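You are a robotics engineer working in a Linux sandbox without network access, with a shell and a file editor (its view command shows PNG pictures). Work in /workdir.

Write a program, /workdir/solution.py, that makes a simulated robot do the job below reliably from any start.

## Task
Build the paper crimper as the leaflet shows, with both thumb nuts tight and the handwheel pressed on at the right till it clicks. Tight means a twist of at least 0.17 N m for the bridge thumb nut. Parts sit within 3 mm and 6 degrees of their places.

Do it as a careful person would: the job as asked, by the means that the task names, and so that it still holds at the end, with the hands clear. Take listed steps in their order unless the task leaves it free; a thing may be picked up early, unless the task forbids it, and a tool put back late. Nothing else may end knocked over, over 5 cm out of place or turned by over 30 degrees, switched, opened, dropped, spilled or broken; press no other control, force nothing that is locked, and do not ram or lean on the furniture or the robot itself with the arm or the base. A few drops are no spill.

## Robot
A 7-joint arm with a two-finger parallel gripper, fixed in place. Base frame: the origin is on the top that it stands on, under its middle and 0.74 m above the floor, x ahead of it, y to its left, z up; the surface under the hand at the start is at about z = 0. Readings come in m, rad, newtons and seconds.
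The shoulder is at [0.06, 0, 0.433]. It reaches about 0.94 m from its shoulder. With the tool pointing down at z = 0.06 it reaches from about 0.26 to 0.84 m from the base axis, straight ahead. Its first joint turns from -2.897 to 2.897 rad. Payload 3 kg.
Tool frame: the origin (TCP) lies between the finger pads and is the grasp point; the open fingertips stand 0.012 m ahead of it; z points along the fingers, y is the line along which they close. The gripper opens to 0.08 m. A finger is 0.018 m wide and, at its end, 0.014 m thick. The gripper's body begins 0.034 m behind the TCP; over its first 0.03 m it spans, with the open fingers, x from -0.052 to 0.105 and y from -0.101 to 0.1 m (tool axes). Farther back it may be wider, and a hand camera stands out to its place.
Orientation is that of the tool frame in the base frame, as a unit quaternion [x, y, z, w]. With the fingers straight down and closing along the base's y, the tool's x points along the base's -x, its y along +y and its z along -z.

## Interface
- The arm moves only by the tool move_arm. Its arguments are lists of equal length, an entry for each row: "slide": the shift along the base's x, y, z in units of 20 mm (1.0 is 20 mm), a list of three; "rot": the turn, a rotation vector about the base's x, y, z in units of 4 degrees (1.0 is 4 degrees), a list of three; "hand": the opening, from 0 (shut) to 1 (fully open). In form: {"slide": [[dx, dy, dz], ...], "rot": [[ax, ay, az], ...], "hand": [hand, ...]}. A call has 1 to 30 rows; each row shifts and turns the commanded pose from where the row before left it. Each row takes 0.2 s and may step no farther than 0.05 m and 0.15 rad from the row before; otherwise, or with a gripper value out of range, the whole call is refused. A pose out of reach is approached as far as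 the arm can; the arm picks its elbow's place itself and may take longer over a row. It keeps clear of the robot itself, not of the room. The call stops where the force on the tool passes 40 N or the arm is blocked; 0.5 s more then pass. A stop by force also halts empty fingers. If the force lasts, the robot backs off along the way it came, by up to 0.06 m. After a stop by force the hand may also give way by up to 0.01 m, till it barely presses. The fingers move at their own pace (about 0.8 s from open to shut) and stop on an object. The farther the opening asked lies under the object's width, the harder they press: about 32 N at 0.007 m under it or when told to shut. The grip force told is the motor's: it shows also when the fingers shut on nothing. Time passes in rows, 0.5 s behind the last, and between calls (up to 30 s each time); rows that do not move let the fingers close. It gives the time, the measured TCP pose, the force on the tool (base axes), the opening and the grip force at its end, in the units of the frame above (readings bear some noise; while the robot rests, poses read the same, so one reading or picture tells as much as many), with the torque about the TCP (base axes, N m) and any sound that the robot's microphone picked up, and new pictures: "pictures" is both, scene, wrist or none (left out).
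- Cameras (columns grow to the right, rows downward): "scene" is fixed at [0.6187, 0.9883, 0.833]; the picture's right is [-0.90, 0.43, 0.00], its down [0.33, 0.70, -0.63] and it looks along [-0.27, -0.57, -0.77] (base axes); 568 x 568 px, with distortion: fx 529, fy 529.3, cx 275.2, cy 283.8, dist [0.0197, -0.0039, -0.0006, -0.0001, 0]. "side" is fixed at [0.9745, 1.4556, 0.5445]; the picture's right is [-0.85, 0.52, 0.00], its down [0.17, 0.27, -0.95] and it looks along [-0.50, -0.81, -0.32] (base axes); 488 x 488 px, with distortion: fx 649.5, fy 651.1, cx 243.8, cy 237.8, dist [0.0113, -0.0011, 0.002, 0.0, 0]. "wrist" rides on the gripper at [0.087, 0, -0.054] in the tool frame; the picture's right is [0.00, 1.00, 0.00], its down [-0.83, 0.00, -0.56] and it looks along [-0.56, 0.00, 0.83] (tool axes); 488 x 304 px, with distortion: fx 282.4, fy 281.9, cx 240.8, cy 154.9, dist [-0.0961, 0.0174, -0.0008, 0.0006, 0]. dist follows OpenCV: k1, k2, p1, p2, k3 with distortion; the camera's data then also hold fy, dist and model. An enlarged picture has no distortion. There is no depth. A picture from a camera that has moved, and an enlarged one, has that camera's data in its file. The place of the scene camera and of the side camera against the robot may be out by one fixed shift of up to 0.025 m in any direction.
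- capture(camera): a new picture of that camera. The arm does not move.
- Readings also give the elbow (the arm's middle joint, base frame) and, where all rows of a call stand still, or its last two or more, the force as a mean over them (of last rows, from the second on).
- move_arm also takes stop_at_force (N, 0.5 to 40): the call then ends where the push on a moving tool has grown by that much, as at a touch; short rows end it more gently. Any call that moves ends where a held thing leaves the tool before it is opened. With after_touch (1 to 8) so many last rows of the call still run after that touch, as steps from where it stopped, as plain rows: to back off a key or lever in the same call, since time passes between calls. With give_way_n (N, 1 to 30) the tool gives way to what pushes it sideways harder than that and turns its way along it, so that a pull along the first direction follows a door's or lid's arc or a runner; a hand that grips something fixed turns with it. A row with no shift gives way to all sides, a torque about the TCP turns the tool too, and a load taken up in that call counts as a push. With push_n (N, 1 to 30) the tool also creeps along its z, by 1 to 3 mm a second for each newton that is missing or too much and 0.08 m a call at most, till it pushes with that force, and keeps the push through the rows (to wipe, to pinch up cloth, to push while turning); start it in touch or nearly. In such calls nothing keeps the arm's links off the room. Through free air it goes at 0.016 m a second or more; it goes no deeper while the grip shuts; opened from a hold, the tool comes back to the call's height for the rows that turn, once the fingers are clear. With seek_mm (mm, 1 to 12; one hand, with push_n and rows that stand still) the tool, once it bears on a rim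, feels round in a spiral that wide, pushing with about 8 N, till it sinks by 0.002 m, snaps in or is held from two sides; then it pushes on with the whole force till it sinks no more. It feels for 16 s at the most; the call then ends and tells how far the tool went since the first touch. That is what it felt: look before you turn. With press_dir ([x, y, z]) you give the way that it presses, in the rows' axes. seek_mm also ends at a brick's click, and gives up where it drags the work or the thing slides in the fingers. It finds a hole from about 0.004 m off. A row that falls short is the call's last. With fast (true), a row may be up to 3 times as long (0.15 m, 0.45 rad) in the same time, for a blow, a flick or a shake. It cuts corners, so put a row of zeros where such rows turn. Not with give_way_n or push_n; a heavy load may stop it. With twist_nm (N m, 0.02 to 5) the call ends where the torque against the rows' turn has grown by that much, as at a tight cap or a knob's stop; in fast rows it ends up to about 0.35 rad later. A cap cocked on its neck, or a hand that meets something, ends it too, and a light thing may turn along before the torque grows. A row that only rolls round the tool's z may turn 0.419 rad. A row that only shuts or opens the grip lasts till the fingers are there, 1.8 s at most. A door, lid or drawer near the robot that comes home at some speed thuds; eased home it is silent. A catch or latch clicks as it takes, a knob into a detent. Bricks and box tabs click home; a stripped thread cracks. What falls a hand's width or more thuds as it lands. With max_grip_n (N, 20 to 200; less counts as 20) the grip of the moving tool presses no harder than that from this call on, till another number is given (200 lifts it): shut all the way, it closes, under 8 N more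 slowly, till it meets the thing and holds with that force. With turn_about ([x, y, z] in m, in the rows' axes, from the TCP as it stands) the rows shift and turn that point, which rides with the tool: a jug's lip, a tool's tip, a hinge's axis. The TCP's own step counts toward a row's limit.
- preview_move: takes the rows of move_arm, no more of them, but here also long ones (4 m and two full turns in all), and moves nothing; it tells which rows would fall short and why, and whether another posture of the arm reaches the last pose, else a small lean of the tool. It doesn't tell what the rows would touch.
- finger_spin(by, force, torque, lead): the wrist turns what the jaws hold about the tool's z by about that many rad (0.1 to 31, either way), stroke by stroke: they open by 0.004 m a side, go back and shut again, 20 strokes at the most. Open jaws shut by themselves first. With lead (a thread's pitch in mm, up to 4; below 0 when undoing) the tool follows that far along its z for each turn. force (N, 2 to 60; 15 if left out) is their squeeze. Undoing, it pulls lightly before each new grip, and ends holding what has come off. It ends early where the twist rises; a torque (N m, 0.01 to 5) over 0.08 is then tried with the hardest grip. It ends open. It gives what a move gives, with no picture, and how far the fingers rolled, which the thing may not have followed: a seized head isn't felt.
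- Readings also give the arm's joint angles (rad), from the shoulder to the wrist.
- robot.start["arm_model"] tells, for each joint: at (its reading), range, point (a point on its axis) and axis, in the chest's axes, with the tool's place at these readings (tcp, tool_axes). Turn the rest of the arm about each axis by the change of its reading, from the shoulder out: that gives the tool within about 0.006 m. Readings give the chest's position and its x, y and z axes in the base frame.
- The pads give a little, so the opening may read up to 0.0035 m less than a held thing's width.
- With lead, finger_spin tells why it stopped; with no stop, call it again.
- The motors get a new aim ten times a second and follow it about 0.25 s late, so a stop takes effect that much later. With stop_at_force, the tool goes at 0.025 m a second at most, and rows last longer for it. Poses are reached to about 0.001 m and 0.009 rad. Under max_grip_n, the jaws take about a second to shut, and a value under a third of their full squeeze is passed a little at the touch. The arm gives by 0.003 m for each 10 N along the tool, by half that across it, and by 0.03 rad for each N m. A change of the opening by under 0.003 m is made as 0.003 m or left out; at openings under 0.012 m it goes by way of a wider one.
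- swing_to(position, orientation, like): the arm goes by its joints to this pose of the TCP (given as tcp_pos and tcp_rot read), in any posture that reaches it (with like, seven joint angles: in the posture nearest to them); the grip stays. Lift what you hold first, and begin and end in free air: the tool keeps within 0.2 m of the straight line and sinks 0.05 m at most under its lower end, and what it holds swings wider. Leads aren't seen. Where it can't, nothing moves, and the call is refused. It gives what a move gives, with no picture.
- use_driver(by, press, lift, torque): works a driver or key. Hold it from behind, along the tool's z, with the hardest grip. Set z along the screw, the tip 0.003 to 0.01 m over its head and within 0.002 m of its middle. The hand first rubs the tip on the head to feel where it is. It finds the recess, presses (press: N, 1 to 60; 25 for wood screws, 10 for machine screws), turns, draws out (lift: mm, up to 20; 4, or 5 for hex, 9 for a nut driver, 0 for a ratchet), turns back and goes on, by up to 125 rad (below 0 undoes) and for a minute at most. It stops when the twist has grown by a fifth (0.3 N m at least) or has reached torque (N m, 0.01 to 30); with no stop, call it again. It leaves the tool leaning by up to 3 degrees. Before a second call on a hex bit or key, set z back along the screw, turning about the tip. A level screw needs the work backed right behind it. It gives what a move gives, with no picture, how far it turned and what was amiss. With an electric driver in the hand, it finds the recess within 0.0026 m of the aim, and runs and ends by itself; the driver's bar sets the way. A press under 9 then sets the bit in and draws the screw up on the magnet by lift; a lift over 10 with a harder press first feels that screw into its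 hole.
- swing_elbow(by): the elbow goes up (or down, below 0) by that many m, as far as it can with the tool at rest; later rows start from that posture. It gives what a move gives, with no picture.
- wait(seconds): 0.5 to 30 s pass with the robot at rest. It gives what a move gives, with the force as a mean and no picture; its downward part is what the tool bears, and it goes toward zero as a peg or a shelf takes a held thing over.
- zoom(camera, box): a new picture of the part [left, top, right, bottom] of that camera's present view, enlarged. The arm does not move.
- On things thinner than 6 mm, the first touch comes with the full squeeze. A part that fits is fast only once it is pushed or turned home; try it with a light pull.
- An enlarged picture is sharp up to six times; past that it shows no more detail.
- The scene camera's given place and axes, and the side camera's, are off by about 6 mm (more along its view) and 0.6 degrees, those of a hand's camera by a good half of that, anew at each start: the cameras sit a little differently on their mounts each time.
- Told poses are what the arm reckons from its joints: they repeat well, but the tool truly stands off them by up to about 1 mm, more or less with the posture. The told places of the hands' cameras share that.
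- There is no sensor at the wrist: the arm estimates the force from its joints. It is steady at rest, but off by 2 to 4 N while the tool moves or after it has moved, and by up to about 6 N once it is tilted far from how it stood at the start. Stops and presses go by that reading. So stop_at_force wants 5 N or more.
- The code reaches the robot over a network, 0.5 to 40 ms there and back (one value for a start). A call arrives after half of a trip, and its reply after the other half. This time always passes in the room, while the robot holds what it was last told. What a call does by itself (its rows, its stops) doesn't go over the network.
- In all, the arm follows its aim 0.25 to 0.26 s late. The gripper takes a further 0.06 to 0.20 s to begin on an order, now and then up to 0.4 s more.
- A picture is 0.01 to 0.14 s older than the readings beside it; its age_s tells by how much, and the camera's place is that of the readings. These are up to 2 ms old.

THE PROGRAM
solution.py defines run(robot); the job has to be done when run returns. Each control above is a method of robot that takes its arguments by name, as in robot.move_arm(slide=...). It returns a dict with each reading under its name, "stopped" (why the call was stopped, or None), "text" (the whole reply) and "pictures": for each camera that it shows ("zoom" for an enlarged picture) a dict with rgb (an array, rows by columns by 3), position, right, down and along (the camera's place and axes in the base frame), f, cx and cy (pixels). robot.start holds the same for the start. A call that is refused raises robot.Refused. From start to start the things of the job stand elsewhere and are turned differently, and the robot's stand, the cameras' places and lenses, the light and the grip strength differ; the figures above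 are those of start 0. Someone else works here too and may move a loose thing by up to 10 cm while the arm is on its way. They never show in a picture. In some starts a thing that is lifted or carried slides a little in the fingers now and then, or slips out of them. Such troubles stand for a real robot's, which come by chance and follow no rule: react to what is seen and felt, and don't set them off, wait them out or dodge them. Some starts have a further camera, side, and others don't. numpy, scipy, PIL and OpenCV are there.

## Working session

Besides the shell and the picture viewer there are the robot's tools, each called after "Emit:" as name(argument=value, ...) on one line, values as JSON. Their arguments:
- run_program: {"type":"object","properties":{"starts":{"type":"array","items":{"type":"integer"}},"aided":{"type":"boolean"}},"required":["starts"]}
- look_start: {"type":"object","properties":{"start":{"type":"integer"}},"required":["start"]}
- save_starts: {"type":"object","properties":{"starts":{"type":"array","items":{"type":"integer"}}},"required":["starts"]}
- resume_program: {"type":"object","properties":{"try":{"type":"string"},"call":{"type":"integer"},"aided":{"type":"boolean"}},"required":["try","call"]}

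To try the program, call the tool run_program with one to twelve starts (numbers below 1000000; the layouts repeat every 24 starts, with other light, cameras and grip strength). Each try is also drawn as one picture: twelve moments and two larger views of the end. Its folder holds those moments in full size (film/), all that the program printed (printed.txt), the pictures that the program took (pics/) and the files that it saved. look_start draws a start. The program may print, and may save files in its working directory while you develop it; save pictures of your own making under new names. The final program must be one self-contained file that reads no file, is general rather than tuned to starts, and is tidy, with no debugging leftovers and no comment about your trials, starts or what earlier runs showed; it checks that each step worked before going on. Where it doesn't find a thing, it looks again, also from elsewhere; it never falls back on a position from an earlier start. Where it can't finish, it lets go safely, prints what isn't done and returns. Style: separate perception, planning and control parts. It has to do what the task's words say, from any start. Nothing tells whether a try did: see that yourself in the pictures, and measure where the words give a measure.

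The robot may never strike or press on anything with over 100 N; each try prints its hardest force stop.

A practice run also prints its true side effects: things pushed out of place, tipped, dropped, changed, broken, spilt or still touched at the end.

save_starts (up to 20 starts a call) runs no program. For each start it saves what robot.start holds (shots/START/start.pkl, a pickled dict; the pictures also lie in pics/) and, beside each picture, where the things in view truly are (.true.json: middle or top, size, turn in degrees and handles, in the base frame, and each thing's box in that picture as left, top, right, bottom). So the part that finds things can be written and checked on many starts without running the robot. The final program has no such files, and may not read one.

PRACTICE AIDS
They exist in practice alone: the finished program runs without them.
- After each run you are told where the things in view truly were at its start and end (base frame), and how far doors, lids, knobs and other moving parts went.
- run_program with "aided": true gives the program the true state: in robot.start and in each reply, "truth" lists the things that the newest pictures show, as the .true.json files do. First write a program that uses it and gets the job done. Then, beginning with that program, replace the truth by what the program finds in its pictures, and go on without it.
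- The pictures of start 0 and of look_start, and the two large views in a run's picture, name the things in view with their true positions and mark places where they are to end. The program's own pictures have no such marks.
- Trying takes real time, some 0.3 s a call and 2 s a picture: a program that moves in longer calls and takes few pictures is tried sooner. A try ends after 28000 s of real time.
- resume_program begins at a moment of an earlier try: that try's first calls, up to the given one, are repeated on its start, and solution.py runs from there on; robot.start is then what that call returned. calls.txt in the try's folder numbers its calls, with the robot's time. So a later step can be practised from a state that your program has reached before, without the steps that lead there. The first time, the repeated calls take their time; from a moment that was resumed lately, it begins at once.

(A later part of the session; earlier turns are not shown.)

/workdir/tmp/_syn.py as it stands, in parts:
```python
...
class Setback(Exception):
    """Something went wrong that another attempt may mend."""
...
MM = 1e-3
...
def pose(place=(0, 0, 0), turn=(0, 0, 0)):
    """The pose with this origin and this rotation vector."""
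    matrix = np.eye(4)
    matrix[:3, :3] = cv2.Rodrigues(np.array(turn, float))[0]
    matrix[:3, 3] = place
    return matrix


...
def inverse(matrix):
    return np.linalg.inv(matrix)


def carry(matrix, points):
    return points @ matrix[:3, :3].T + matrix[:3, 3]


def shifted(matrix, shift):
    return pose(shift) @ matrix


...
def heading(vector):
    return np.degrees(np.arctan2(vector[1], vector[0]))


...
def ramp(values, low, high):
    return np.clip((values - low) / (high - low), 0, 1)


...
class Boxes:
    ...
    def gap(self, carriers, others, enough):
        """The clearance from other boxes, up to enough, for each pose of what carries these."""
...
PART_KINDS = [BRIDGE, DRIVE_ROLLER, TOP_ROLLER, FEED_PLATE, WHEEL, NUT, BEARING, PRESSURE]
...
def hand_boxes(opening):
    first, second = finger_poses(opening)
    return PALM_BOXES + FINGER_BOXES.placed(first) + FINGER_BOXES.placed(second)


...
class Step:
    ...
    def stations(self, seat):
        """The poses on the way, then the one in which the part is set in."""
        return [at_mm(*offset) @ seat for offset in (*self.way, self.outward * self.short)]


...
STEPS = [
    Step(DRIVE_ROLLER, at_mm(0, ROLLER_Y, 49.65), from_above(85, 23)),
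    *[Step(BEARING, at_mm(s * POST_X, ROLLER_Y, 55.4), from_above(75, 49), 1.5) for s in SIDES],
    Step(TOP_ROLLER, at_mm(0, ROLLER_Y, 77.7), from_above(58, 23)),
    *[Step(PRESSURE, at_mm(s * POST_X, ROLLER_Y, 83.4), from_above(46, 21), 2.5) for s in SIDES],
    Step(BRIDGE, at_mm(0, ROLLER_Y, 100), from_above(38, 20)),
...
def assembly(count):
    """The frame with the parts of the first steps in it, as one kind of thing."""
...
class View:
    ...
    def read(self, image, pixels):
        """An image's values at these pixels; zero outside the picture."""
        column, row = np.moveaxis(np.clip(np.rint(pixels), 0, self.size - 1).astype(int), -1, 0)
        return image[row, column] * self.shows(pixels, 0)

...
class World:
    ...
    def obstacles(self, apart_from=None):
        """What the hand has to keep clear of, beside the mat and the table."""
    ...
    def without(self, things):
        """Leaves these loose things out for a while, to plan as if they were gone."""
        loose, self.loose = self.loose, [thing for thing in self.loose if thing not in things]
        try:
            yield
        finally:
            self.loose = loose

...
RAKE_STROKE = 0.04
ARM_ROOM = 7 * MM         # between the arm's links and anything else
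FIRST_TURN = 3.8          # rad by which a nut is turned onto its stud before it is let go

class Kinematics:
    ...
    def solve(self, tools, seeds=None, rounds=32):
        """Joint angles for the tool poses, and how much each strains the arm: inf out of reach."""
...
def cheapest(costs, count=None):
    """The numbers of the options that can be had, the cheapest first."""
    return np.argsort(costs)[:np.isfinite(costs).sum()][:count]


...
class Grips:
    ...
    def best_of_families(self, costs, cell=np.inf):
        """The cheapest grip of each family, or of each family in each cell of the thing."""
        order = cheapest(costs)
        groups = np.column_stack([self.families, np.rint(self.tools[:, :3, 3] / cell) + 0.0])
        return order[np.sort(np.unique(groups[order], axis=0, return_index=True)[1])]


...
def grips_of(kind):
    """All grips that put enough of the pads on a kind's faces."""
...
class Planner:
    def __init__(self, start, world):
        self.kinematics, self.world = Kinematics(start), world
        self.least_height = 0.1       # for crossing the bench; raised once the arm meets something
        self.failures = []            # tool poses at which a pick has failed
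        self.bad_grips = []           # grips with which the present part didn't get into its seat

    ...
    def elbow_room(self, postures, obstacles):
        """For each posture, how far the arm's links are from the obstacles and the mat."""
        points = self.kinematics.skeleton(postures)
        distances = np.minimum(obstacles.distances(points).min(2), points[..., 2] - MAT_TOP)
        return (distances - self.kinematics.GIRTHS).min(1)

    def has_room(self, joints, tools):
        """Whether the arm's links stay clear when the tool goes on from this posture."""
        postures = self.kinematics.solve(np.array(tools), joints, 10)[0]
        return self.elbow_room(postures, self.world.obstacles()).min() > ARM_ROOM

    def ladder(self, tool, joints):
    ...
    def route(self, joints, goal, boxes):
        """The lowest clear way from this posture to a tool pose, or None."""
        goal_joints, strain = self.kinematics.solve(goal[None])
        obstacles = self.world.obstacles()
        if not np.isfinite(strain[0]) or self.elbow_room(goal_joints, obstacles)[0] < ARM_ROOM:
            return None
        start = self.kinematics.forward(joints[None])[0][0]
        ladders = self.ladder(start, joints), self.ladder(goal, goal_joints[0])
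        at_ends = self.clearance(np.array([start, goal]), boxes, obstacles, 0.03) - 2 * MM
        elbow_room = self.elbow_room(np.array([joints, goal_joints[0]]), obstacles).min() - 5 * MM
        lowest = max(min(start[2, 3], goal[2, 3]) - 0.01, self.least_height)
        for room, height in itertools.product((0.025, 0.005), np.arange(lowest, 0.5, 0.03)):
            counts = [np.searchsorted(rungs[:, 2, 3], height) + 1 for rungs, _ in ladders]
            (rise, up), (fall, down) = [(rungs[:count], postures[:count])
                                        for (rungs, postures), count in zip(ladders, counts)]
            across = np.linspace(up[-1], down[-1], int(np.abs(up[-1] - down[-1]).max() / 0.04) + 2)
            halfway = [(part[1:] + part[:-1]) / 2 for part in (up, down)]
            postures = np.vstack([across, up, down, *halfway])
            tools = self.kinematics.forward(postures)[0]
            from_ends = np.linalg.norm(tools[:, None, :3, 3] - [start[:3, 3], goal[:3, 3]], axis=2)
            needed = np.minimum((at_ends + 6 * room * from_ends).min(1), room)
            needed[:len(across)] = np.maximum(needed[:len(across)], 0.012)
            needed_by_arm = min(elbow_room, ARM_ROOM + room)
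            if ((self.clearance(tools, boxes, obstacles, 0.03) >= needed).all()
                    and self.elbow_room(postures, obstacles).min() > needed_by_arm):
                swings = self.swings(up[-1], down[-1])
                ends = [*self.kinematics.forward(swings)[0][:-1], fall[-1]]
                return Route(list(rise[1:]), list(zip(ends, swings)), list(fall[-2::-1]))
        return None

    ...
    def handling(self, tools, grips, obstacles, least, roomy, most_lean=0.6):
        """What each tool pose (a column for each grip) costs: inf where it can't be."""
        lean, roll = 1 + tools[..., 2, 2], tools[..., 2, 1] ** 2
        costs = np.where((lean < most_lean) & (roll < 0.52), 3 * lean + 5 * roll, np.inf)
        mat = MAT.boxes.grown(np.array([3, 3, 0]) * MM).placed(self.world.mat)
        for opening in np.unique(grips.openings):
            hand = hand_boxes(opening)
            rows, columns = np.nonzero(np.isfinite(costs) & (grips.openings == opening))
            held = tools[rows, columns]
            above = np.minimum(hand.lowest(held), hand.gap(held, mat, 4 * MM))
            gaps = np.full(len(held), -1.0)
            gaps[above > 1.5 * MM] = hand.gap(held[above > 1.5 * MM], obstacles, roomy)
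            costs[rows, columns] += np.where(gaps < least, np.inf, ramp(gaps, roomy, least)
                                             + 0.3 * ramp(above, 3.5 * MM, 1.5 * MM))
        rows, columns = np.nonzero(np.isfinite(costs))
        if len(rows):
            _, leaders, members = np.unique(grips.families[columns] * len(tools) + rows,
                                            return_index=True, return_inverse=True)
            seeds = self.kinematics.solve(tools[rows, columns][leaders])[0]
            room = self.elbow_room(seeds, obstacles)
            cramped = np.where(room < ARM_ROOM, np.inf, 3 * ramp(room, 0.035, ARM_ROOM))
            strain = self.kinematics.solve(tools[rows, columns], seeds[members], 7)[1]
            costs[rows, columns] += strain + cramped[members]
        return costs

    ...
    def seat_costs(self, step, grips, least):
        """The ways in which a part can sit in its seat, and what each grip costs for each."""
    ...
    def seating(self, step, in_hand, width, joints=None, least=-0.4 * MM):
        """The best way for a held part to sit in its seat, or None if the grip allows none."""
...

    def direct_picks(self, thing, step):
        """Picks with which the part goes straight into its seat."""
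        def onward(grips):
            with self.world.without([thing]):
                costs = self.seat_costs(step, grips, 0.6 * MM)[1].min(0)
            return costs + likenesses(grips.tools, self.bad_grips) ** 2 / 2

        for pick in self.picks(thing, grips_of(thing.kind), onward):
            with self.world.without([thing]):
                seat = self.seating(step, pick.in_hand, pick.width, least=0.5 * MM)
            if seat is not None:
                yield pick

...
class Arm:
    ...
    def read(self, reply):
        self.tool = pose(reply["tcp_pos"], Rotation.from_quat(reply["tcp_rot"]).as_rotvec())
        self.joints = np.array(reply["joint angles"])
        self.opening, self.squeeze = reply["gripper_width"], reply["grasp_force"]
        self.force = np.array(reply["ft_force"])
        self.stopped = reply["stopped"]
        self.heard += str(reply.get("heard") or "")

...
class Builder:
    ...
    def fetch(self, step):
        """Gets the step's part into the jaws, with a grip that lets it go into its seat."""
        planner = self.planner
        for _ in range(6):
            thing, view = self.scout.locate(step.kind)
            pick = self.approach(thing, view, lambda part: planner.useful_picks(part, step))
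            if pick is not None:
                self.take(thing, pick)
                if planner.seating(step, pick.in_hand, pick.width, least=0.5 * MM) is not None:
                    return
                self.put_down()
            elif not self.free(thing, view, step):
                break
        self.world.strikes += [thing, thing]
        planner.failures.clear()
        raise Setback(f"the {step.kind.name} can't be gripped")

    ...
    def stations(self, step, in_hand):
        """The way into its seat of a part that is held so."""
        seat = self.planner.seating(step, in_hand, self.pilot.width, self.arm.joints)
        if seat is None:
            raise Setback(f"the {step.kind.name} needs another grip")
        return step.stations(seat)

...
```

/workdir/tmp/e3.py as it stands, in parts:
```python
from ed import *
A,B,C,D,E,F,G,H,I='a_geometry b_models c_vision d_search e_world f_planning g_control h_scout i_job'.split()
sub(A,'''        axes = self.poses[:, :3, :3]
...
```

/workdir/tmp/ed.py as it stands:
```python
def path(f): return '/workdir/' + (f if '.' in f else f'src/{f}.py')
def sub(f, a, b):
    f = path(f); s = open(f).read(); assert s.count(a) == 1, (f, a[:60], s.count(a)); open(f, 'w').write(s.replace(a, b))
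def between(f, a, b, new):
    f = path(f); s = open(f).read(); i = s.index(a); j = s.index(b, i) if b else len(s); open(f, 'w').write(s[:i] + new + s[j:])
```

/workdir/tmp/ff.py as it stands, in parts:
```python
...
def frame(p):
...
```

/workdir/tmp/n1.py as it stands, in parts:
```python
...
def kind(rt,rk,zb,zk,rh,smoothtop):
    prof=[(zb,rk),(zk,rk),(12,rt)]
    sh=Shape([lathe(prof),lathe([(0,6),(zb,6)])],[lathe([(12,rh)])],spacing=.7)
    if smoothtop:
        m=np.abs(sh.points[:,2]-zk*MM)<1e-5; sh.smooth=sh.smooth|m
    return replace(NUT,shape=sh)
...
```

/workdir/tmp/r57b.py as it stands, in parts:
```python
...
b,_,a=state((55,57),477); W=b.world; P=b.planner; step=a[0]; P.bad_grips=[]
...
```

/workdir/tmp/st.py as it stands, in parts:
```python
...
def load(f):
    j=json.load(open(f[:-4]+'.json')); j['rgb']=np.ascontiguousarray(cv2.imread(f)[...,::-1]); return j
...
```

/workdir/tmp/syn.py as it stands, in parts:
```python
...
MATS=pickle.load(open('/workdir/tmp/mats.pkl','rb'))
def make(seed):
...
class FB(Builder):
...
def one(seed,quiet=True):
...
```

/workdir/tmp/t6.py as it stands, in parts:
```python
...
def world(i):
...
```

```bash
cd /workdir/tmp && cat > e1.py <<'EOF'
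from ed import *
sub('f_planning','ARM_ROOM = 7 * MM         # between the arm\'s links and anything else\n',
 'ARM_ROOMS = (7 * MM, 2 * MM, -3 * MM)     # round the arm\'s model, which is stouter than the arm\n')
sub('f_planning','''        self.failures = []  ''','''        self.arm_room = ARM_ROOMS[0]  # less only where the present step's seat calls for it
        self.failures = []  ''')
s=open(path('f_planning')).read()
s=s.replace('> ARM_ROOM\n','> self.arm_room\n').replace('ARM_ROOM + room','self.arm_room + room')
open(path('f_planning'),'w').write(s)
sub('f_planning','''        obstacles = self.world.obstacles()
        if not np.isfinite(strain[0]) or self.elbow_room(goal_joints, obstacles)[0] < ARM_ROOM:
''','''        obstacles = self.world.obstacles()
        if not np.isfinite(strain[0]) or self.elbow_room(goal_joints, obstacles) < self.arm_room:
''')
sub('f_planning','''np.where(room < ARM_ROOM, np.inf, 3 * ramp(room, 0.035, ARM_ROOM))''','''np.where(room < self.arm_room, np.inf, 3 * ramp(room, 0.035, self.arm_room))''')
sub('f_planning','''        return np.isfinite(strain).all() and self.elbow_room(postures, obstacles).min() > self.arm_room
''','''        room = self.elbow_room(postures, obstacles).min()
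        return np.isfinite(strain).all() and room > self.arm_room
''')
sub('f_planning','''    def direct_picks(self, thing, step):''','''    def can_seat(self, step):
        """Whether any grip does for a step's seat. Leaves the arm as much room as that allows."""
        grips = grips_of(step.kind)
        with self.world.without(self.world.loose):
            for self.arm_room in ARM_ROOMS:
                costs = self.seat_costs(step, grips, 0.6 * MM)[1].min(0) + grips.costs
                for grip in grips[grips.best_of_families(costs)]:
                    seat = self.seating(step, inverse(grip.tools), grip.widths, least=0.5 * MM)
                    if seat is not None:
                        return True
        return False

    def direct_picks(self, thing, step):''')
sub('i_job','''        planner = self.planner
        for _ in range(6):
''','''        planner = self.planner
        if not planner.can_seat(step):
            raise Setback(f"the seat of the {step.kind.name} is out of reach")
        for _ in range(6):
''')
EOF
python e1.py && cat > t1.py <<'EOF'
from syn import *
for seed in map(int,sys.argv[1:]):
    start,W,i=make(seed); P=Planner(start,W); out=[]
    for n,step in enumerate(STEPS):
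        W.done=n; W.frame.kind=assembly(n); t0=time.process_time(); r=P.can_seat(step); out.append(f"{'' if r else 'X'}{P.arm_room*1e3:.0f}/{time.process_time()-t0:.1f}s")
    print(seed,' '.join(out),flush=True)
print([len(grips_of(k)) for k in PART_KINDS])
import resource; print(resource.getrusage(0).ru_maxrss>>10)
EOF
timeout 500 python t1.py 0 1 24 30 36 91 141 158
```

```text
0 7/1.3s 7/1.0s 7/0.7s 7/3.5s 7/1.6s 7/1.2s 7/0.9s 7/1.6s 7/1.5s 7/1.6s 7/1.3s
1 7/0.9s 7/0.7s 7/0.7s 7/3.5s 7/1.2s 7/1.3s 7/0.4s 7/1.3s 7/1.3s 7/1.1s 7/1.1s
24 7/1.1s 7/0.7s 7/0.8s 7/3.5s 7/1.2s 7/1.3s 7/0.6s X-3/4.9s 7/1.2s 7/1.1s 7/1.0s
30 7/0.9s 7/0.6s 7/0.7s 7/3.6s 7/1.3s 7/1.2s 7/0.4s 7/1.3s 7/1.3s 7/1.0s 2/1.9s
36 7/0.9s 7/0.7s 7/0.7s 7/3.6s 7/1.2s 7/1.3s 7/0.4s 7/1.4s X-3/4.7s 7/1.1s 7/1.0s
91 7/1.0s 7/0.7s 7/0.7s 7/3.5s 7/1.2s 7/1.2s 7/0.4s 7/1.4s 7/1.3s 7/1.1s -3/3.1s
141 7/0.8s 7/0.7s 7/0.7s 7/3.5s 7/1.3s 7/1.3s 7/0.4s 7/1.2s 7/1.4s 7/1.0s 7/1.0s
158 7/0.9s 7/0.7s 7/0.7s 7/3.6s 7/1.2s 7/1.3s 7/0.5s 7/1.3s 7/1.3s 7/1.3s X-3/3.1s
[5780, 3356, 3472, 19678, 3038, 2422, 20218, 15250]
1880
```

```bash
cd /workdir/tmp && cat > e1.py <<'EOF'
from ed import *
sub('f_planning','''        grips = grips_of(step.kind)
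        with self.world.without(self.world.loose):''','''        grips = grips_of(step.kind)
        grips = grips[grips.best_of_families(grips.costs, 6 * MM)]
        with self.world.without(self.world.loose):''')
EOF
python e1.py; timeout 500 python t1.py 0 1 24 30 36 91 141 158; (timeout 400 python syn.py 30 91 24 36 158 &  timeout 400 python syn.py 141; wait)
```

```text
0 7/0.4s 7/0.7s 7/0.2s 7/0.9s 7/0.6s 7/0.3s 7/0.5s 7/0.5s 7/0.4s 7/0.8s 7/0.3s
1 7/0.2s 7/0.2s 7/0.2s 7/0.8s 7/0.3s 7/0.3s 7/0.1s 7/0.4s 7/0.4s 7/0.3s 7/0.3s
24 7/0.2s 7/0.2s 7/0.2s 7/0.8s 7/0.3s 7/0.3s 7/0.1s X-3/1.4s 7/0.4s 7/0.3s 7/0.3s
30 7/0.2s 7/0.2s 7/0.2s 7/0.7s 7/0.3s 7/0.3s 7/0.2s 7/0.5s 7/0.4s 7/0.3s 2/0.5s
36 7/0.2s 7/0.2s 7/0.2s 7/0.9s 7/0.3s 7/0.3s 7/0.1s 7/0.5s X-3/1.2s 7/0.3s 7/0.3s
91 7/0.3s 7/0.2s 7/0.2s 7/0.8s 7/0.3s 7/0.3s 7/0.1s 7/0.5s 7/0.4s 7/0.2s X-3/0.8s
141 7/0.2s 7/0.2s 7/0.2s 7/0.8s 7/0.3s 7/0.2s 7/0.1s 7/0.4s 7/0.4s 7/0.2s 7/0.3s
158 7/0.2s 7/0.2s 7/0.2s 7/0.7s 7/0.3s 7/0.3s 7/0.1s 7/0.4s 7/0.4s 7/0.2s X-3/0.6s
[5780, 3356, 3472, 19678, 3038, 2422, 20218, 15250]
493
30 L2 takes 13 24s  
141 L9 takes 13 36s  {'raked silver drive roller': 1}
91 L17 takes 14 24s FAIL 10 handwheel at [[411.0, 684.0]] frame [257. 462.] -168 {'the seat of the handwheel is out of reach.': 5}
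24 L9 takes 9 44s FAIL 7 thumb nut at [[204.0, 79.0], [308.0, -514.0]] frame [ 265. -220.] 46 {'raked silver drive roller': 2, 'the seat of the thumb nut is out of reach.': 5}
36 L9 takes 0 34s FAIL 0 silver drive roller at [[165.0, -15.0]] frame [ 275. -201.] -77 {"the silver drive roller can't be gripped.": 5}
158 L10 takes 12 19s FAIL 10 handwheel at [[426.0, 679.0]] frame [251. 453.] -147 {'the seat of the handwheel is out of reach.': 5}
```

```bash
cd /workdir/tmp && cat > feas3.py <<'EOF'
from syn import *
def desc2(T): return f"yaw{heading(T[:3,1]):.0f} p{np.degrees(np.arcsin(T[2,0])):.0f} r{np.degrees(np.arcsin(T[2,1])):.0f} at{np.round(T[:3,3]*1e3)}"
for seed,n in ((24,7),(36,8),(91,10),(30,10),(158,10)):
  for mode in ('plain','noleaf'):
    start,W,i=make(seed); P=Planner(start,W); P.arm_room=-.05; step=STEPS[n]; W.done=n; W.frame.kind=assembly(n); W.loose=[]
    leaf=W.leaflet.pose.copy()
    if mode=='noleaf': W.leaflet.pose=shifted(leaf,(0,0,3))
    g=grips_of(step.kind); g=g[g.best_of_families(g.costs,.006)]
    seats,c=P.seat_costs(step,g,.6*MM); c=c+g.costs
    print('==',seed,mode,n,np.isfinite(c).sum(),'frame in mat',np.round(carry(inverse(W.mat),W.frame.pose[:3,3])*1e3),round(heading((inverse(W.mat)@W.frame.pose)[:3,0])),'leaf',np.round(carry(inverse(W.mat),leaf[:3,3])*1e3))
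    W.leaflet.pose=leaf
    for k in cheapest(c.ravel(),3):
        s,j=np.unravel_index(k,c.shape); way=np.array([W.frame.pose@st@g.tools[j] for st in step.stations(seats[s])])
        q,st=P.kinematics.solve(way); q1,st1=P.kinematics.solve(way,q[-1])
        print('  ',desc2(way[-1]),'c',c[s,j].round(1),'strain',st.round(1),st1.round(1),'gap',(hand_boxes(g.widths[j]).gap(way,W.obstacles(),.03)*1e3).round(),'elb',(P.elbow_room(q,W.obstacles())*1e3).round(),q[-1].round(2))
for i in range(24):
    import json
    t=json.load(open(f'/workdir/shots/{i}/pics/000_scene.true.json'))
    t=t if isinstance(t,list) else t.get('things',t)
    if i==0: print([x['name'] for x in t], t[0])
EOF
timeout 500 python feas3.py; ls /workdir/shots/0 /workdir/shots/0/pics
```

```text
== 24 plain 7 126 frame in mat [31. 13.  6.] -45 leaf [-107.  296.    0.]
   yaw-74 p0 r0 at[ 274. -159.  128.] c 2.4 strain [inf 2.1 2.1] [inf 2.1 2.1] gap [20.  8.  3.] elb [78. 70. 66.] [-0.76  0.24  0.38  2.97  1.05 -0.1   1.44]
   yaw-74 p0 r0 at[ 274. -159.  128.] c 2.4 strain [inf 2.1 2.1] [inf 2.1 2.1] gap [20.  8.  3.] elb [78. 70. 66.] [-0.76  0.24  0.38  2.97  1.05 -0.1   1.44]
   yaw-74 p0 r0 at[ 274. -159.  135.] c 2.7 strain [inf 2.2 2.1] [inf 2.2 2.1] gap [27.  8.  8.] elb [69. 74. 70.] [-0.54  0.2   0.19  2.97  1.12 -0.04  1.4 ]
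== 24 noleaf 7 126 frame in mat [31. 13.  6.] -45 leaf [-107.  296.    0.]
   yaw-74 p0 r0 at[ 274. -159.  128.] c 2.4 strain [inf 2.1 2.1] [inf 2.1 2.1] gap [20.  8.  3.] elb [78. 70. 66.] [-0.76  0.24  0.38  2.97  1.05 -0.1   1.44]
   yaw-74 p0 r0 at[ 274. -159.  128.] c 2.4 strain [inf 2.1 2.1] [inf 2.1 2.1] gap [20.  8.  3.] elb [78. 70. 66.] [-0.76  0.24  0.38  2.97  1.05 -0.1   1.44]
   yaw-74 p0 r0 at[ 274. -159.  135.] c 2.7 strain [inf 2.2 2.1] [inf 2.2 2.1] gap [27.  8.  8.] elb [69. 74. 70.] [-0.54  0.2   0.19  2.97  1.12 -0.04  1.4 ]
== 36 plain 8 120 frame in mat [41.  2.  6.] -167 leaf [-107.  351.    0.]
   yaw-77 p0 r0 at[ 261. -152.  135.] c 2.9 strain [inf 2.6 2.4] [inf 2.6 2.4] gap [27.  9.  9.] elb [79. 76. 75.] [-0.64  0.21  0.32  2.96  1.34 -0.07  1.25]
   yaw-77 p0 r0 at[ 261. -152.  135.] c 2.9 strain [inf 2.6 2.4] [inf 2.6 2.4] gap [27.  9.  9.] elb [79. 76. 75.] [-0.64  0.21  0.32  2.96  1.34 -0.07  1.25]
   yaw-77 p0 r0 at[ 261. -152.  128.] c 3.2 strain [inf 2.4 2.9] [inf 2.4 2.9] gap [20.  9.  3.] elb [79. 75. 69.] [-0.97  0.28  0.61  2.97  1.23 -0.17  1.3 ]
== 36 noleaf 8 120 frame in mat [41.  2.  6.] -167 leaf [-107.  351.    0.]
   yaw-77 p0 r0 at[ 261. -152.  135.] c 2.9 strain [inf 2.6 2.4] [inf 2.6 2.4] gap [27.  9.  9.] elb [79. 76. 75.] [-0.64  0.21  0.32  2.96  1.34 -0.07  1.25]
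   yaw-77 p0 r0 at[ 261. -152.  135.] c 2.9 strain [inf 2.6 2.4] [inf 2.6 2.4] gap [27.  9.  9.] elb [79. 76. 75.] [-0.64  0.21  0.32  2.96  1.34 -0.07  1.25]
   yaw-77 p0 r0 at[ 261. -152.  128.] c 3.2 strain [inf 2.4 2.9] [inf 2.4 2.9] gap [20.  9.  3.] elb [79. 75. 69.] [-0.97  0.28  0.61  2.97  1.23 -0.17  1.3 ]
== 91 plain 10 86 frame in mat [55. 73.  6.] 102 leaf [ 75. 318.   0.]
   yaw-78 p10 r-0 at[182. 427.  60.] c 3.0 strain [0.2 0.  0.  0. ] [0.2 0.  0.  0. ] gap [30.  4.  9.  2.] elb [41. -9. -0. 12.] [ 1.65  0.65 -0.27  2.5  -0.   -0.05 -1.92]
   yaw-78 p10 r0 at[182. 427.  60.] c 3.0 strain [0.2 0.  0.  0. ] [0.2 0.  0.  0. ] gap [30.  4.  9.  2.] elb [41. -9. -0. 12.] [ 1.65  0.65 -0.27  2.5  -0.   -0.05 -1.92]
   yaw-78 p10 r0 at[177. 426.  59.] c 3.1 strain [0.2 0.  0.  0. ] [0.2 0.  0.  0. ] gap [30.  1.  6.  4.] elb [ 38. -13.  -4.   8.] [ 1.66  0.65 -0.27  2.5   0.   -0.05 -1.91]
== 91 noleaf 10 164 frame in mat [55. 73.  6.] 102 leaf [ 75. 318.   0.]
   yaw-78 p10 r-0 at[182. 427.  60.] c 2.2 strain [0.2 0.  0.  0. ] [0.2 0.  0.  0. ] gap [30.  4.  9.  2.] elb [41. -9. -0. 12.] [ 1.65  0.65 -0.27  2.5  -0.   -0.05 -1.92]
   yaw-78 p10 r0 at[182. 427.  60.] c 2.2 strain [0.2 0.  0.  0. ] [0.2 0.  0.  0. ] gap [30.  4.  9.  2.] elb [41. -9. -0. 12.] [ 1.65  0.65 -0.27  2.5  -0.   -0.05 -1.92]
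   yaw-78 p10 r-0 at[177. 426.  59.] c 2.3 strain [0.2 0.  0.  0. ] [0.2 0.  0.  0. ] gap [30.  1.  6.  4.] elb [ 38. -13.  -4.   8.] [ 1.66  0.65 -0.27  2.5   0.   -0.05 -1.91]
== 30 plain 10 142 frame in mat [50. 66.  6.] 118 leaf [-35. 318.   0.]
   yaw-150 p10 r0 at[ 489. -150.   60.] c 2.5 strain [0.2 0.  0.  0. ] [0.2 0.  0.  0. ] gap [30.  4.  9.  2.] elb [61.  5. 15. 27.] [-0.06  0.66 -0.21  2.49  0.02 -0.12 -2.33]
   yaw-150 p10 r-0 at[ 489. -150.   60.] c 2.5 strain [0.2 0.  0.  0. ] [0.2 0.  0.  0. ] gap [30.  4.  9.  2.] elb [61.  5. 15. 27.] [-0.06  0.66 -0.21  2.49  0.02 -0.12 -2.33]
   yaw-150 p10 r0 at[ 486. -146.   59.] c 2.5 strain [0.2 0.1 0.  0. ] [0.2 0.1 0.  0. ] gap [30.  1.  6.  4.] elb [58.  1. 11. 23.] [-0.05  0.66 -0.21  2.5   0.02 -0.12 -2.32]
== 30 noleaf 10 410 frame in mat [50. 66.  6.] 118 leaf [-35. 318.   0.]
   yaw-150 p20 r0 at[ 489. -151.   56.] c 2.1 strain [1.4 0.5 0.5 0.4] [1.3 0.5 0.5 0.4] gap [30.  8. 11.  8.] elb [ 16. -29. -20.  -9.] [ 0.2   0.76 -0.38  2.52  0.11 -0.3  -2.25]
   yaw-150 p20 r-0 at[ 489. -151.   56.] c 2.1 strain [1.4 0.5 0.5 0.4] [1.3 0.5 0.5 0.4] gap [30.  8. 11.  8.] elb [ 16. -29. -20.  -9.] [ 0.2   0.76 -0.38  2.52  0.11 -0.3  -2.25]
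   yaw-150 p20 r0 at[ 489. -150.   59.] c 2.2 strain [2.4 0.5 0.5 0.4] [1.5 0.5 0.5 0.4] gap [30. 12. 15. 10.] elb [101. -29. -20.  -8.] [ 0.21  0.75 -0.39  2.53  0.11 -0.3  -2.25]
== 158 plain 10 12 frame in mat [47. 87.  6.] 125 leaf [ 89. 300.   0.]
   yaw-57 p10 r0 at[192. 394.  60.] c 4.3 strain [0.8 0.3 0.2 0.1] [0.8 0.3 0.2 0.1] gap [30. -9.  1.  2.] elb [ 27. -44. -35. -23.] [ 1.52  0.64 -0.19  2.6   0.04 -0.21 -2.39]
   yaw-57 p10 r-0 at[192. 394.  60.] c 4.3 strain [0.8 0.3 0.2 0.1] [0.8 0.3 0.2 0.1] gap [30. -9.  1.  2.] elb [ 27. -44. -35. -23.] [ 1.52  0.64 -0.19  2.6   0.04 -0.21 -2.39]
   yaw-57 p10 r0 at[188. 392.  59.] c 4.4 strain [0.8 0.4 0.3 0.2] [0.8 0.4 0.3 0.2] gap [ 30. -14.  -3.   4.] elb [ 25. -48. -39. -27.] [ 1.53  0.64 -0.19  2.61  0.04 -0.22 -2.38]
== 158 noleaf 10 88 frame in mat [47. 87.  6.] 125 leaf [ 89. 300.   0.]
   yaw-57 p10 r0 at[192. 394.  60.] c 2.3 strain [0.8 0.3 0.2 0.1] [0.8 0.3 0.2 0.1] gap [30. -9.  1.  2.] elb [ 27. -44. -35. -23.] [ 1.52  0.64 -0.19  2.6   0.04 -0.21 -2.39]
   yaw-57 p10 r-0 at[192. 394.  60.] c 2.3 strain [0.8 0.3 0.2 0.1] [0.8 0.3 0.2 0.1] gap [30. -9.  1.  2.] elb [ 27. -44. -35. -23.] [ 1.52  0.64 -0.19  2.6   0.04 -0.21 -2.39]
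   yaw-57 p10 r-0 at[188. 392.  59.] c 2.4 strain [0.8 0.4 0.3 0.2] [0.8 0.4 0.3 0.2] gap [ 30. -14.  -3.   4.] elb [ 25. -48. -39. -27.] [ 1.53  0.64 -0.19  2.61  0.04 -0.22 -2.38]
['paper crimper frame', 'silver drive roller', 'gold top roller', 'white bearing block', 'black pressure block', 'white bearing block', 'black pressure block', 'silver bridge', 'black feed plate', 'bridge thumb nut', 'bridge thumb nut', 'black handwheel'] {'name': 'paper crimper frame', 'centre': [0.342, 0.498, 0.064], 'size': [0.15, 0.135, 0.116], 'yaw': 9.0, 'tilt': 0, 'foot_top_z': [0.006, 0.122], 'box': [243, 272, 349, 370]}
/workdir/shots/0:
pics
start.pkl

/workdir/shots/0/pics:
000_scene.json
000_scene.png
000_scene.true.json
000_side.json
000_side.png
000_side.true.json
000_wrist.json
000_wrist.png
000_wrist.true.json
```

```bash
cd /workdir/tmp && cat > t2.py <<'EOF'
from syn import *
import json
for i in range(24):
    t=json.load(open(f'/workdir/shots/{i}/pics/000_scene.true.json')); t=t if isinstance(t,list) else t.get('things',t)
    f=[x for x in t if 'frame' in x['name']][0]; c=np.array(f['centre']); M=MATS[i]
    print(i,c[:2],'r',np.hypot(*c[:2]).round(3),'r_sh',np.hypot(c[0]-.06,c[1]).round(3),'yaw',f['yaw'],'in mat',np.round(carry(inverse(M),c)[:2]*1e3),'mat r',np.hypot(*M[:2,3]).round(3),'mat hd',round(heading(M[:3,0])))
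EOF
python t2.py; grep -n "class Step" -A75 ../src/b_models.py
```

```text
0 [0.342 0.498] r 0.604 r_sh 0.572 yaw 9.0 in mat [-1. -9.] mat r 0.6 mat hd 92
1 [ 0.501 -0.24 ] r 0.556 r_sh 0.502 yaw 157.0 in mat [30. 70.] mat r 0.567 mat hd 2
2 [ 0.49  -0.271] r 0.56 r_sh 0.508 yaw -57.0 in mat [-10.  -1.] mat r 0.568 mat hd 2
3 [ 0.51  -0.185] r 0.543 r_sh 0.487 yaw -93.0 in mat [36. 90.] mat r 0.55 mat hd 1
4 [0.326 0.471] r 0.573 r_sh 0.541 yaw 88.0 in mat [ 0. 14.] mat r 0.58 mat hd 88
5 [0.5   0.136] r 0.518 r_sh 0.461 yaw 45.0 in mat [-1. 12.] mat r 0.525 mat hd 45
6 [0.481 0.141] r 0.501 r_sh 0.444 yaw 94.0 in mat [-11.  29.] mat r 0.525 mat hd 45
7 [0.46  0.167] r 0.489 r_sh 0.433 yaw 145.0 in mat [-18.  71.] mat r 0.54 mat hd 46
8 [0.563 0.062] r 0.566 r_sh 0.507 yaw -43.0 in mat [-15. -70.] mat r 0.54 mat hd 43
9 [ 0.242 -0.256] r 0.352 r_sh 0.314 yaw -167.0 in mat [-1. 38.] mat r 0.378 mat hd 91
10 [0.353 0.429] r 0.556 r_sh 0.52 yaw -26.0 in mat [ 28. -22.] mat r 0.52 mat hd 88
11 [ 0.431 -0.4  ] r 0.588 r_sh 0.546 yaw -20.0 in mat [ 23. -89.] mat r 0.515 mat hd -2
12 [0.318 0.414] r 0.522 r_sh 0.488 yaw -24.0 in mat [26. -3.] mat r 0.499 mat hd 88
13 [ 0.439 -0.193] r 0.48 r_sh 0.425 yaw -79.0 in mat [-11.  77.] mat r 0.525 mat hd 0
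14 [0.507 0.126] r 0.522 r_sh 0.464 yaw 180.0 in mat [3. 6.] mat r 0.523 mat hd 45
15 [0.486 0.202] r 0.526 r_sh 0.471 yaw -121.0 in mat [45. 73.] mat r 0.519 mat hd 45
16 [ 0.472 -0.288] r 0.553 r_sh 0.503 yaw -83.0 in mat [ 22. -18.] mat r 0.525 mat hd 0
17 [0.303 0.462] r 0.552 r_sh 0.522 yaw -1.0 in mat [64. 15.] mat r 0.51 mat hd 91
18 [0.603 0.122] r 0.615 r_sh 0.557 yaw -45.0 in mat [ 71. -46.] mat r 0.531 mat hd 45
19 [0.346 0.392] r 0.523 r_sh 0.485 yaw -46.0 in mat [ -8. -26.] mat r 0.512 mat hd 90
20 [0.268 0.446] r 0.52 r_sh 0.492 yaw 91.0 in mat [ 0. 12.] mat r 0.527 mat hd 91
21 [ 0.437 -0.227] r 0.492 r_sh 0.44 yaw -75.0 in mat [-12.  52.] mat r 0.529 mat hd 1
22 [0.263 0.473] r 0.541 r_sh 0.515 yaw 90.0 in mat [ 0. 12.] mat r 0.547 mat hd 90
23 [ 0.484 -0.315] r 0.577 r_sh 0.528 yaw -33.0 in mat [ 10. -52.] mat r 0.541 mat hd 1
361:class Step:
362-    """One picture of the leaflet: a part, its seat in the frame and its way there."""
363-    kind: Kind
364-    seat: np.ndarray
365-    way: list                 # mm from the seat, in the frame's axes: where the part halts
366-    short: float = 0.3        # mm short of the seat at which the part is set in
367-
368-    @property
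369-    def outward(self):
370-        return unit(self.way[-1])
371-
372-    def stations(self, seat):
373-        """The poses on the way, then the one in which the part is set in."""
374-        return [at_mm(*offset) @ seat for offset in (*self.way, self.outward * self.short)]
375-
376-
377-def from_above(*heights):
378-    return np.outer(heights, UP)
379-
380-
381-STEPS = [
382-    Step(DRIVE_ROLLER, at_mm(0, ROLLER_Y, 49.65), from_above(85, 23)),
383-    *[Step(BEARING, at_mm(s * POST_X, ROLLER_Y, 55.4), from_above(75, 49), 1.5) for s in SIDES],
384-    Step(TOP_ROLLER, at_mm(0, ROLLER_Y, 77.7), from_above(58, 23)),
385-    *[Step(PRESSURE, at_mm(s * POST_X, ROLLER_Y, 83.4), from_above(46, 21), 2.5) for s in SIDES],
386-    Step(BRIDGE, at_mm(0, ROLLER_Y, 100), from_above(38, 20)),
387-    *[Step(NUT, at_mm(s * POST_X, ROLLER_Y + s * STUD_Y, 107), from_above(32, 13), 6)
388-      for s in SIDES],
389-    Step(FEED_PLATE, at_mm(0, SOCKET_Y, 43.9), np.array([(0, -12, 62), (0, -12, 22), (0, 0, 22)])),
390-    Step(WHEEL, at_mm(78, ROLLER_Y, 49.65), np.array([(30, 0, 100), (30, 0, 0), (17, 0, 0)]), 0),
391-]
392-
393-
394-@cache
395-def assembly(count):
396-    """The frame with the parts of the first steps in it, as one kind of thing."""
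397-    solids, boxes = [hull.points / MM for hull in FRAME.shape.hulls], FRAME.boxes
398-    for step in STEPS[:count]:
399-        solids += [carry(step.seat, hull.points) / MM for hull in step.kind.shape.hulls]
400-        boxes += step.kind.boxes.placed(step.seat)
401-    return replace(FRAME, shape=Shape(solids, spacing=2.5), boxes=boxes)
402-
403-
```

```bash
cd /workdir/tmp && cat > e1.py <<'EOF'
from ed import *
sub('f_planning',"# round the arm's model, which is stouter than the arm","# for the arm's links, beyond the doubt in things' places")
EOF
python e1.py; awk 'length>100' ../src/*.py; (timeout 560 python syn.py 25:48 > s1.txt &  timeout 560 python syn.py 48:71 > s2.txt; wait); cat s1.txt s2.txt
```

```text
25 L12 takes 13 49s  {'there is no place for the gold top roller.': 1}
26 L20 takes 14 17s  
27 L0 takes 12 21s  
28 L15 takes 12 16s  
29 L22 takes 14 28s  {'no viewpoint thumb nut': 2, 'there is no clear way.': 1}
30 L2 takes 13 17s  
31 L13 takes 12 14s  
32 L21 takes 12 15s  
33 L21 takes 5 19s FAIL 5 black pressure block at [[234.0, -67.0]] frame [ 485. -294.] -88 {"the black pressure block can't be gripped.": 5}
34 L1 takes 14 20s  
35 L2 takes 13 18s  
36 L9 takes 0 38s FAIL 0 silver drive roller at [[165.0, -15.0]] frame [ 275. -201.] -77 {"the silver drive roller can't be gripped.": 5}
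37 L3 takes 13 16s  
38 L5 takes 12 14s  
39 L23 takes 11 13s  
40 L13 takes 13 18s  
41 L15 takes 12 17s  
42 L2 takes 13 18s  
43 L12 takes 13 43s  {'there is no place for the gold top roller.': 1}
44 L16 takes 12 13s  
45 L22 takes 12 15s  
46 L12 takes 13 45s  {'there is no place for the gold top roller.': 1}
47 L2 takes 12 14s  
48 L3 takes 13 27s  
49 L1 takes 13 17s  
50 L18 takes 12 13s  
51 L9 takes 0 41s FAIL 0 silver drive roller at [[165.0, -33.0]] frame [ 325. -211.] 20 {"the silver drive roller can't be gripped.": 5}
52 L23 takes 12 14s  
53 L18 takes 12 16s  
54 L7 takes 11 13s  
55 L23 takes 13 17s  
56 L8 takes 11 13s  
57 L1 takes 11 13s  
58 L12 takes 12 27s  
59 L18 takes 13 17s  
60 L4 takes 13 17s  
61 L10 takes 17 28s  
62 L10 takes 12 15s  
63 L10 takes 13 16s  
64 L12 takes 14 39s  {'there is no place for the gold top roller.': 1}
65 L4 takes 13 19s  
66 L22 takes 13 15s  
67 L18 takes 11 12s  
68 L11 takes 12 15s  
69 L1 takes 14 18s  
70 L15 takes 13 16s  
```

```bash
cd /workdir/tmp && cat > t3.py <<'EOF'
from syn import *
def desc2(T): return f"yaw{heading(T[:3,1]):.0f} p{np.degrees(np.arcsin(T[2,0])):.0f} r{np.degrees(np.arcsin(T[2,1])):.0f} at{np.round(T[:3,3]*1e3)}"
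for name in ('approach','rake','free','put_down','take'):
    def wrap(name):
        f=getattr(FB,name)
        def g(s,*a):
            t0=time.process_time(); r=f(s,*a)
            print('  ',name,a[0].kind.name if a else '',np.round(a[0].middle*1e3) if a else '',getattr(a[2],'__name__','') if len(a)>2 else '', '->',desc2(r.tool) if isinstance(r,Pick) else r,f'{time.process_time()-t0:.0f}s')
            return r
        setattr(FB,name,g)
    wrap(name)
import syn
syn.ATTEMPTS=1
for seed in map(int,sys.argv[1:]):
    b=one(seed,False)
    W=b.world; print([(t.kind.name,np.round(t.middle*1e3).tolist(),round(heading(t.pose[:3,0]))) for t in W.loose])
EOF
timeout 500 python t3.py 33 36 51 | cut -c1-400; grep -n "PLINTH" ../src/b_models.py; python - <<'EOF'
import json,numpy as np
rs=[]
for i in range(24):
    t=json.load(open(f'/workdir/shots/{i}/pics/000_scene.true.json')); t=t if isinstance(t,list) else t.get('things',t)
    for x in t:
        c=np.array(x['centre']); rs.append((round(np.hypot(c[0]-.06,c[1]),3),i,x['name'],c[:2].tolist()))
for r in sorted(rs)[:14]: print(r)
EOF
```

```text
   approach silver drive roller [ 680. -157.   24.] <lambda> -> yaw89 p0 r0 at[ 662. -157.   30.] 1s
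   take silver drive roller [ 680. -157.   24.]  -> None 0s
   approach white bearing block [ 575. -392.   20.] <lambda> -> yaw170 p0 r0 at[ 574. -397.   34.] 1s
   take white bearing block [ 575. -392.   20.]  -> None 0s
   approach white bearing block [ 369. -291.   20.] <lambda> -> yaw89 p0 r0 at[ 369. -291.   33.] 0s
   take white bearing block [ 369. -291.   20.]  -> None 0s
   approach gold top roller [ 232. -157.   24.] <lambda> -> yaw90 p10 r15 at[ 233. -158.   29.] 1s
   take gold top roller [ 232. -157.   24.]  -> None 0s
   approach black pressure block [ 610. -122.   14.] <lambda> -> yaw-13 p0 r0 at[ 610. -122.   28.] 0s
   take black pressure block [ 610. -122.   14.]  -> None 0s
   approach black pressure block [234. -67.   8.] <lambda> -> None 0s
   approach black pressure block [234. -67.   8.] freeing_picks -> None 1s
   approach black pressure block [234. -67.   8.] rakings -> None 0s
   rake black pressure block [234. -67.   8.]  -> False 0s
   free black pressure block [234. -67.   8.]  -> False 2s
Setback: the black pressure block can't be gripped.
33 L21 takes 5 11s FAIL 5 black pressure block at [[234.0, -67.0]] frame [ 485. -294.] -88 
[('silver bridge', [252.0, -347.0, 17.0], 0), ('handwheel', [728.0, -347.0, 34.0], 0), ('feed plate', [621.0, -273.0, 19.0], -22), ('thumb nut', [687.0, -277.0, 12.0], -70), ('thumb nut', [126.0, -219.0, 12.0], -85), ('black pressure block', [234.0, -67.0, 8.0], 153)]
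   approach silver drive roller [165. -15.  24.] <lambda> -> None 1s
   approach silver drive roller [165. -15.  24.] freeing_picks -> None 3s
   approach silver drive roller [165. -15.  24.] rakings -> None 0s
   rake silver drive roller [165. -15.  24.]  -> False 0s
   free silver drive roller [165. -15.  24.]  -> False 6s
Setback: the silver drive roller can't be gripped.
36 L9 takes 0 7s FAIL 0 silver drive roller at [[165.0, -15.0]] frame [ 275. -201.] -77 
[('silver drive roller', [165.0, -15.0, 24.0], 89), ('gold top roller', [169.0, -463.0, 24.0], 91), ('silver bridge', [359.0, -441.0, 17.0], 91), ('handwheel', [354.0, 35.0, 34.0], 91), ('feed plate', [118.0, -211.0, 18.0], 65), ('thumb nut', [251.0, 13.0, 12.0], 149), ('thumb nut', [220.0, -483.0, 12.0], -74), ('white bearing block', [265.0, -86.0, 20.0], 41), ('white bearing block', [338.0, -563
   approach silver drive roller [165. -33.  24.] <lambda> -> None 1s
   approach silver drive roller [165. -33.  24.] freeing_picks -> None 3s
   approach silver drive roller [165. -33.  24.] rakings -> None 0s
   rake silver drive roller [165. -33.  24.]  -> False 0s
   free silver drive roller [165. -33.  24.]  -> False 6s
Setback: the silver drive roller can't be gripped.
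51 L9 takes 0 7s FAIL 0 silver drive roller at [[165.0, -33.0]] frame [ 325. -211.] 20 
[('silver drive roller', [165.0, -33.0, 24.0], 90), ('gold top roller', [164.0, -481.0, 24.0], 90), ('silver bridge', [354.0, -462.0, 17.0], 90), ('handwheel', [355.0, 14.0, 34.0], -90), ('feed plate', [226.0, -119.0, 18.0], -70), ('thumb nut', [285.0, 0.0, 12.0], -76), ('thumb nut', [223.0, -623.0, 12.0], 122), ('white bearing block', [142.0, -231.0, 20.0], -71), ('white bearing block', [272.0, -
328:PLINTH_SPANS = [(-150, 150, -125, 215, 68, 102), (-100, 125, -75, 75, 0, 330),
330:PLINTH_BOXES = Boxes.of(*PLINTH_SPANS)
331:PLINTH_BODY = Body([cuboid(*span) for span in PLINTH_SPANS])
(np.float64(0.114), 9, 'silver drive roller', [0.17, -0.028])
(np.float64(0.16), 21, 'black pressure block', [0.199, -0.08])
(np.float64(0.188), 9, 'white bearing block', [0.187, -0.139])
(np.float64(0.208), 6, 'black pressure block', [0.266, -0.032])
(np.float64(0.212), 6, 'bridge thumb nut', [0.251, -0.091])
(np.float64(0.214), 18, 'bridge thumb nut', [0.264, 0.066])
(np.float64(0.216), 15, 'gold top roller', [0.272, 0.041])
(np.float64(0.219), 12, 'gold top roller', [0.196, 0.172])
(np.float64(0.22), 14, 'gold top roller', [0.276, 0.042])
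(np.float64(0.222), 5, 'gold top roller', [0.276, 0.05])
(np.float64(0.222), 6, 'gold top roller', [0.276, 0.05])
(np.float64(0.225), 12, 'bridge thumb nut', [0.268, 0.087])
(np.float64(0.229), 18, 'gold top roller', [0.287, 0.027])
(np.float64(0.23), 14, 'bridge thumb nut', [0.264, -0.106])
```

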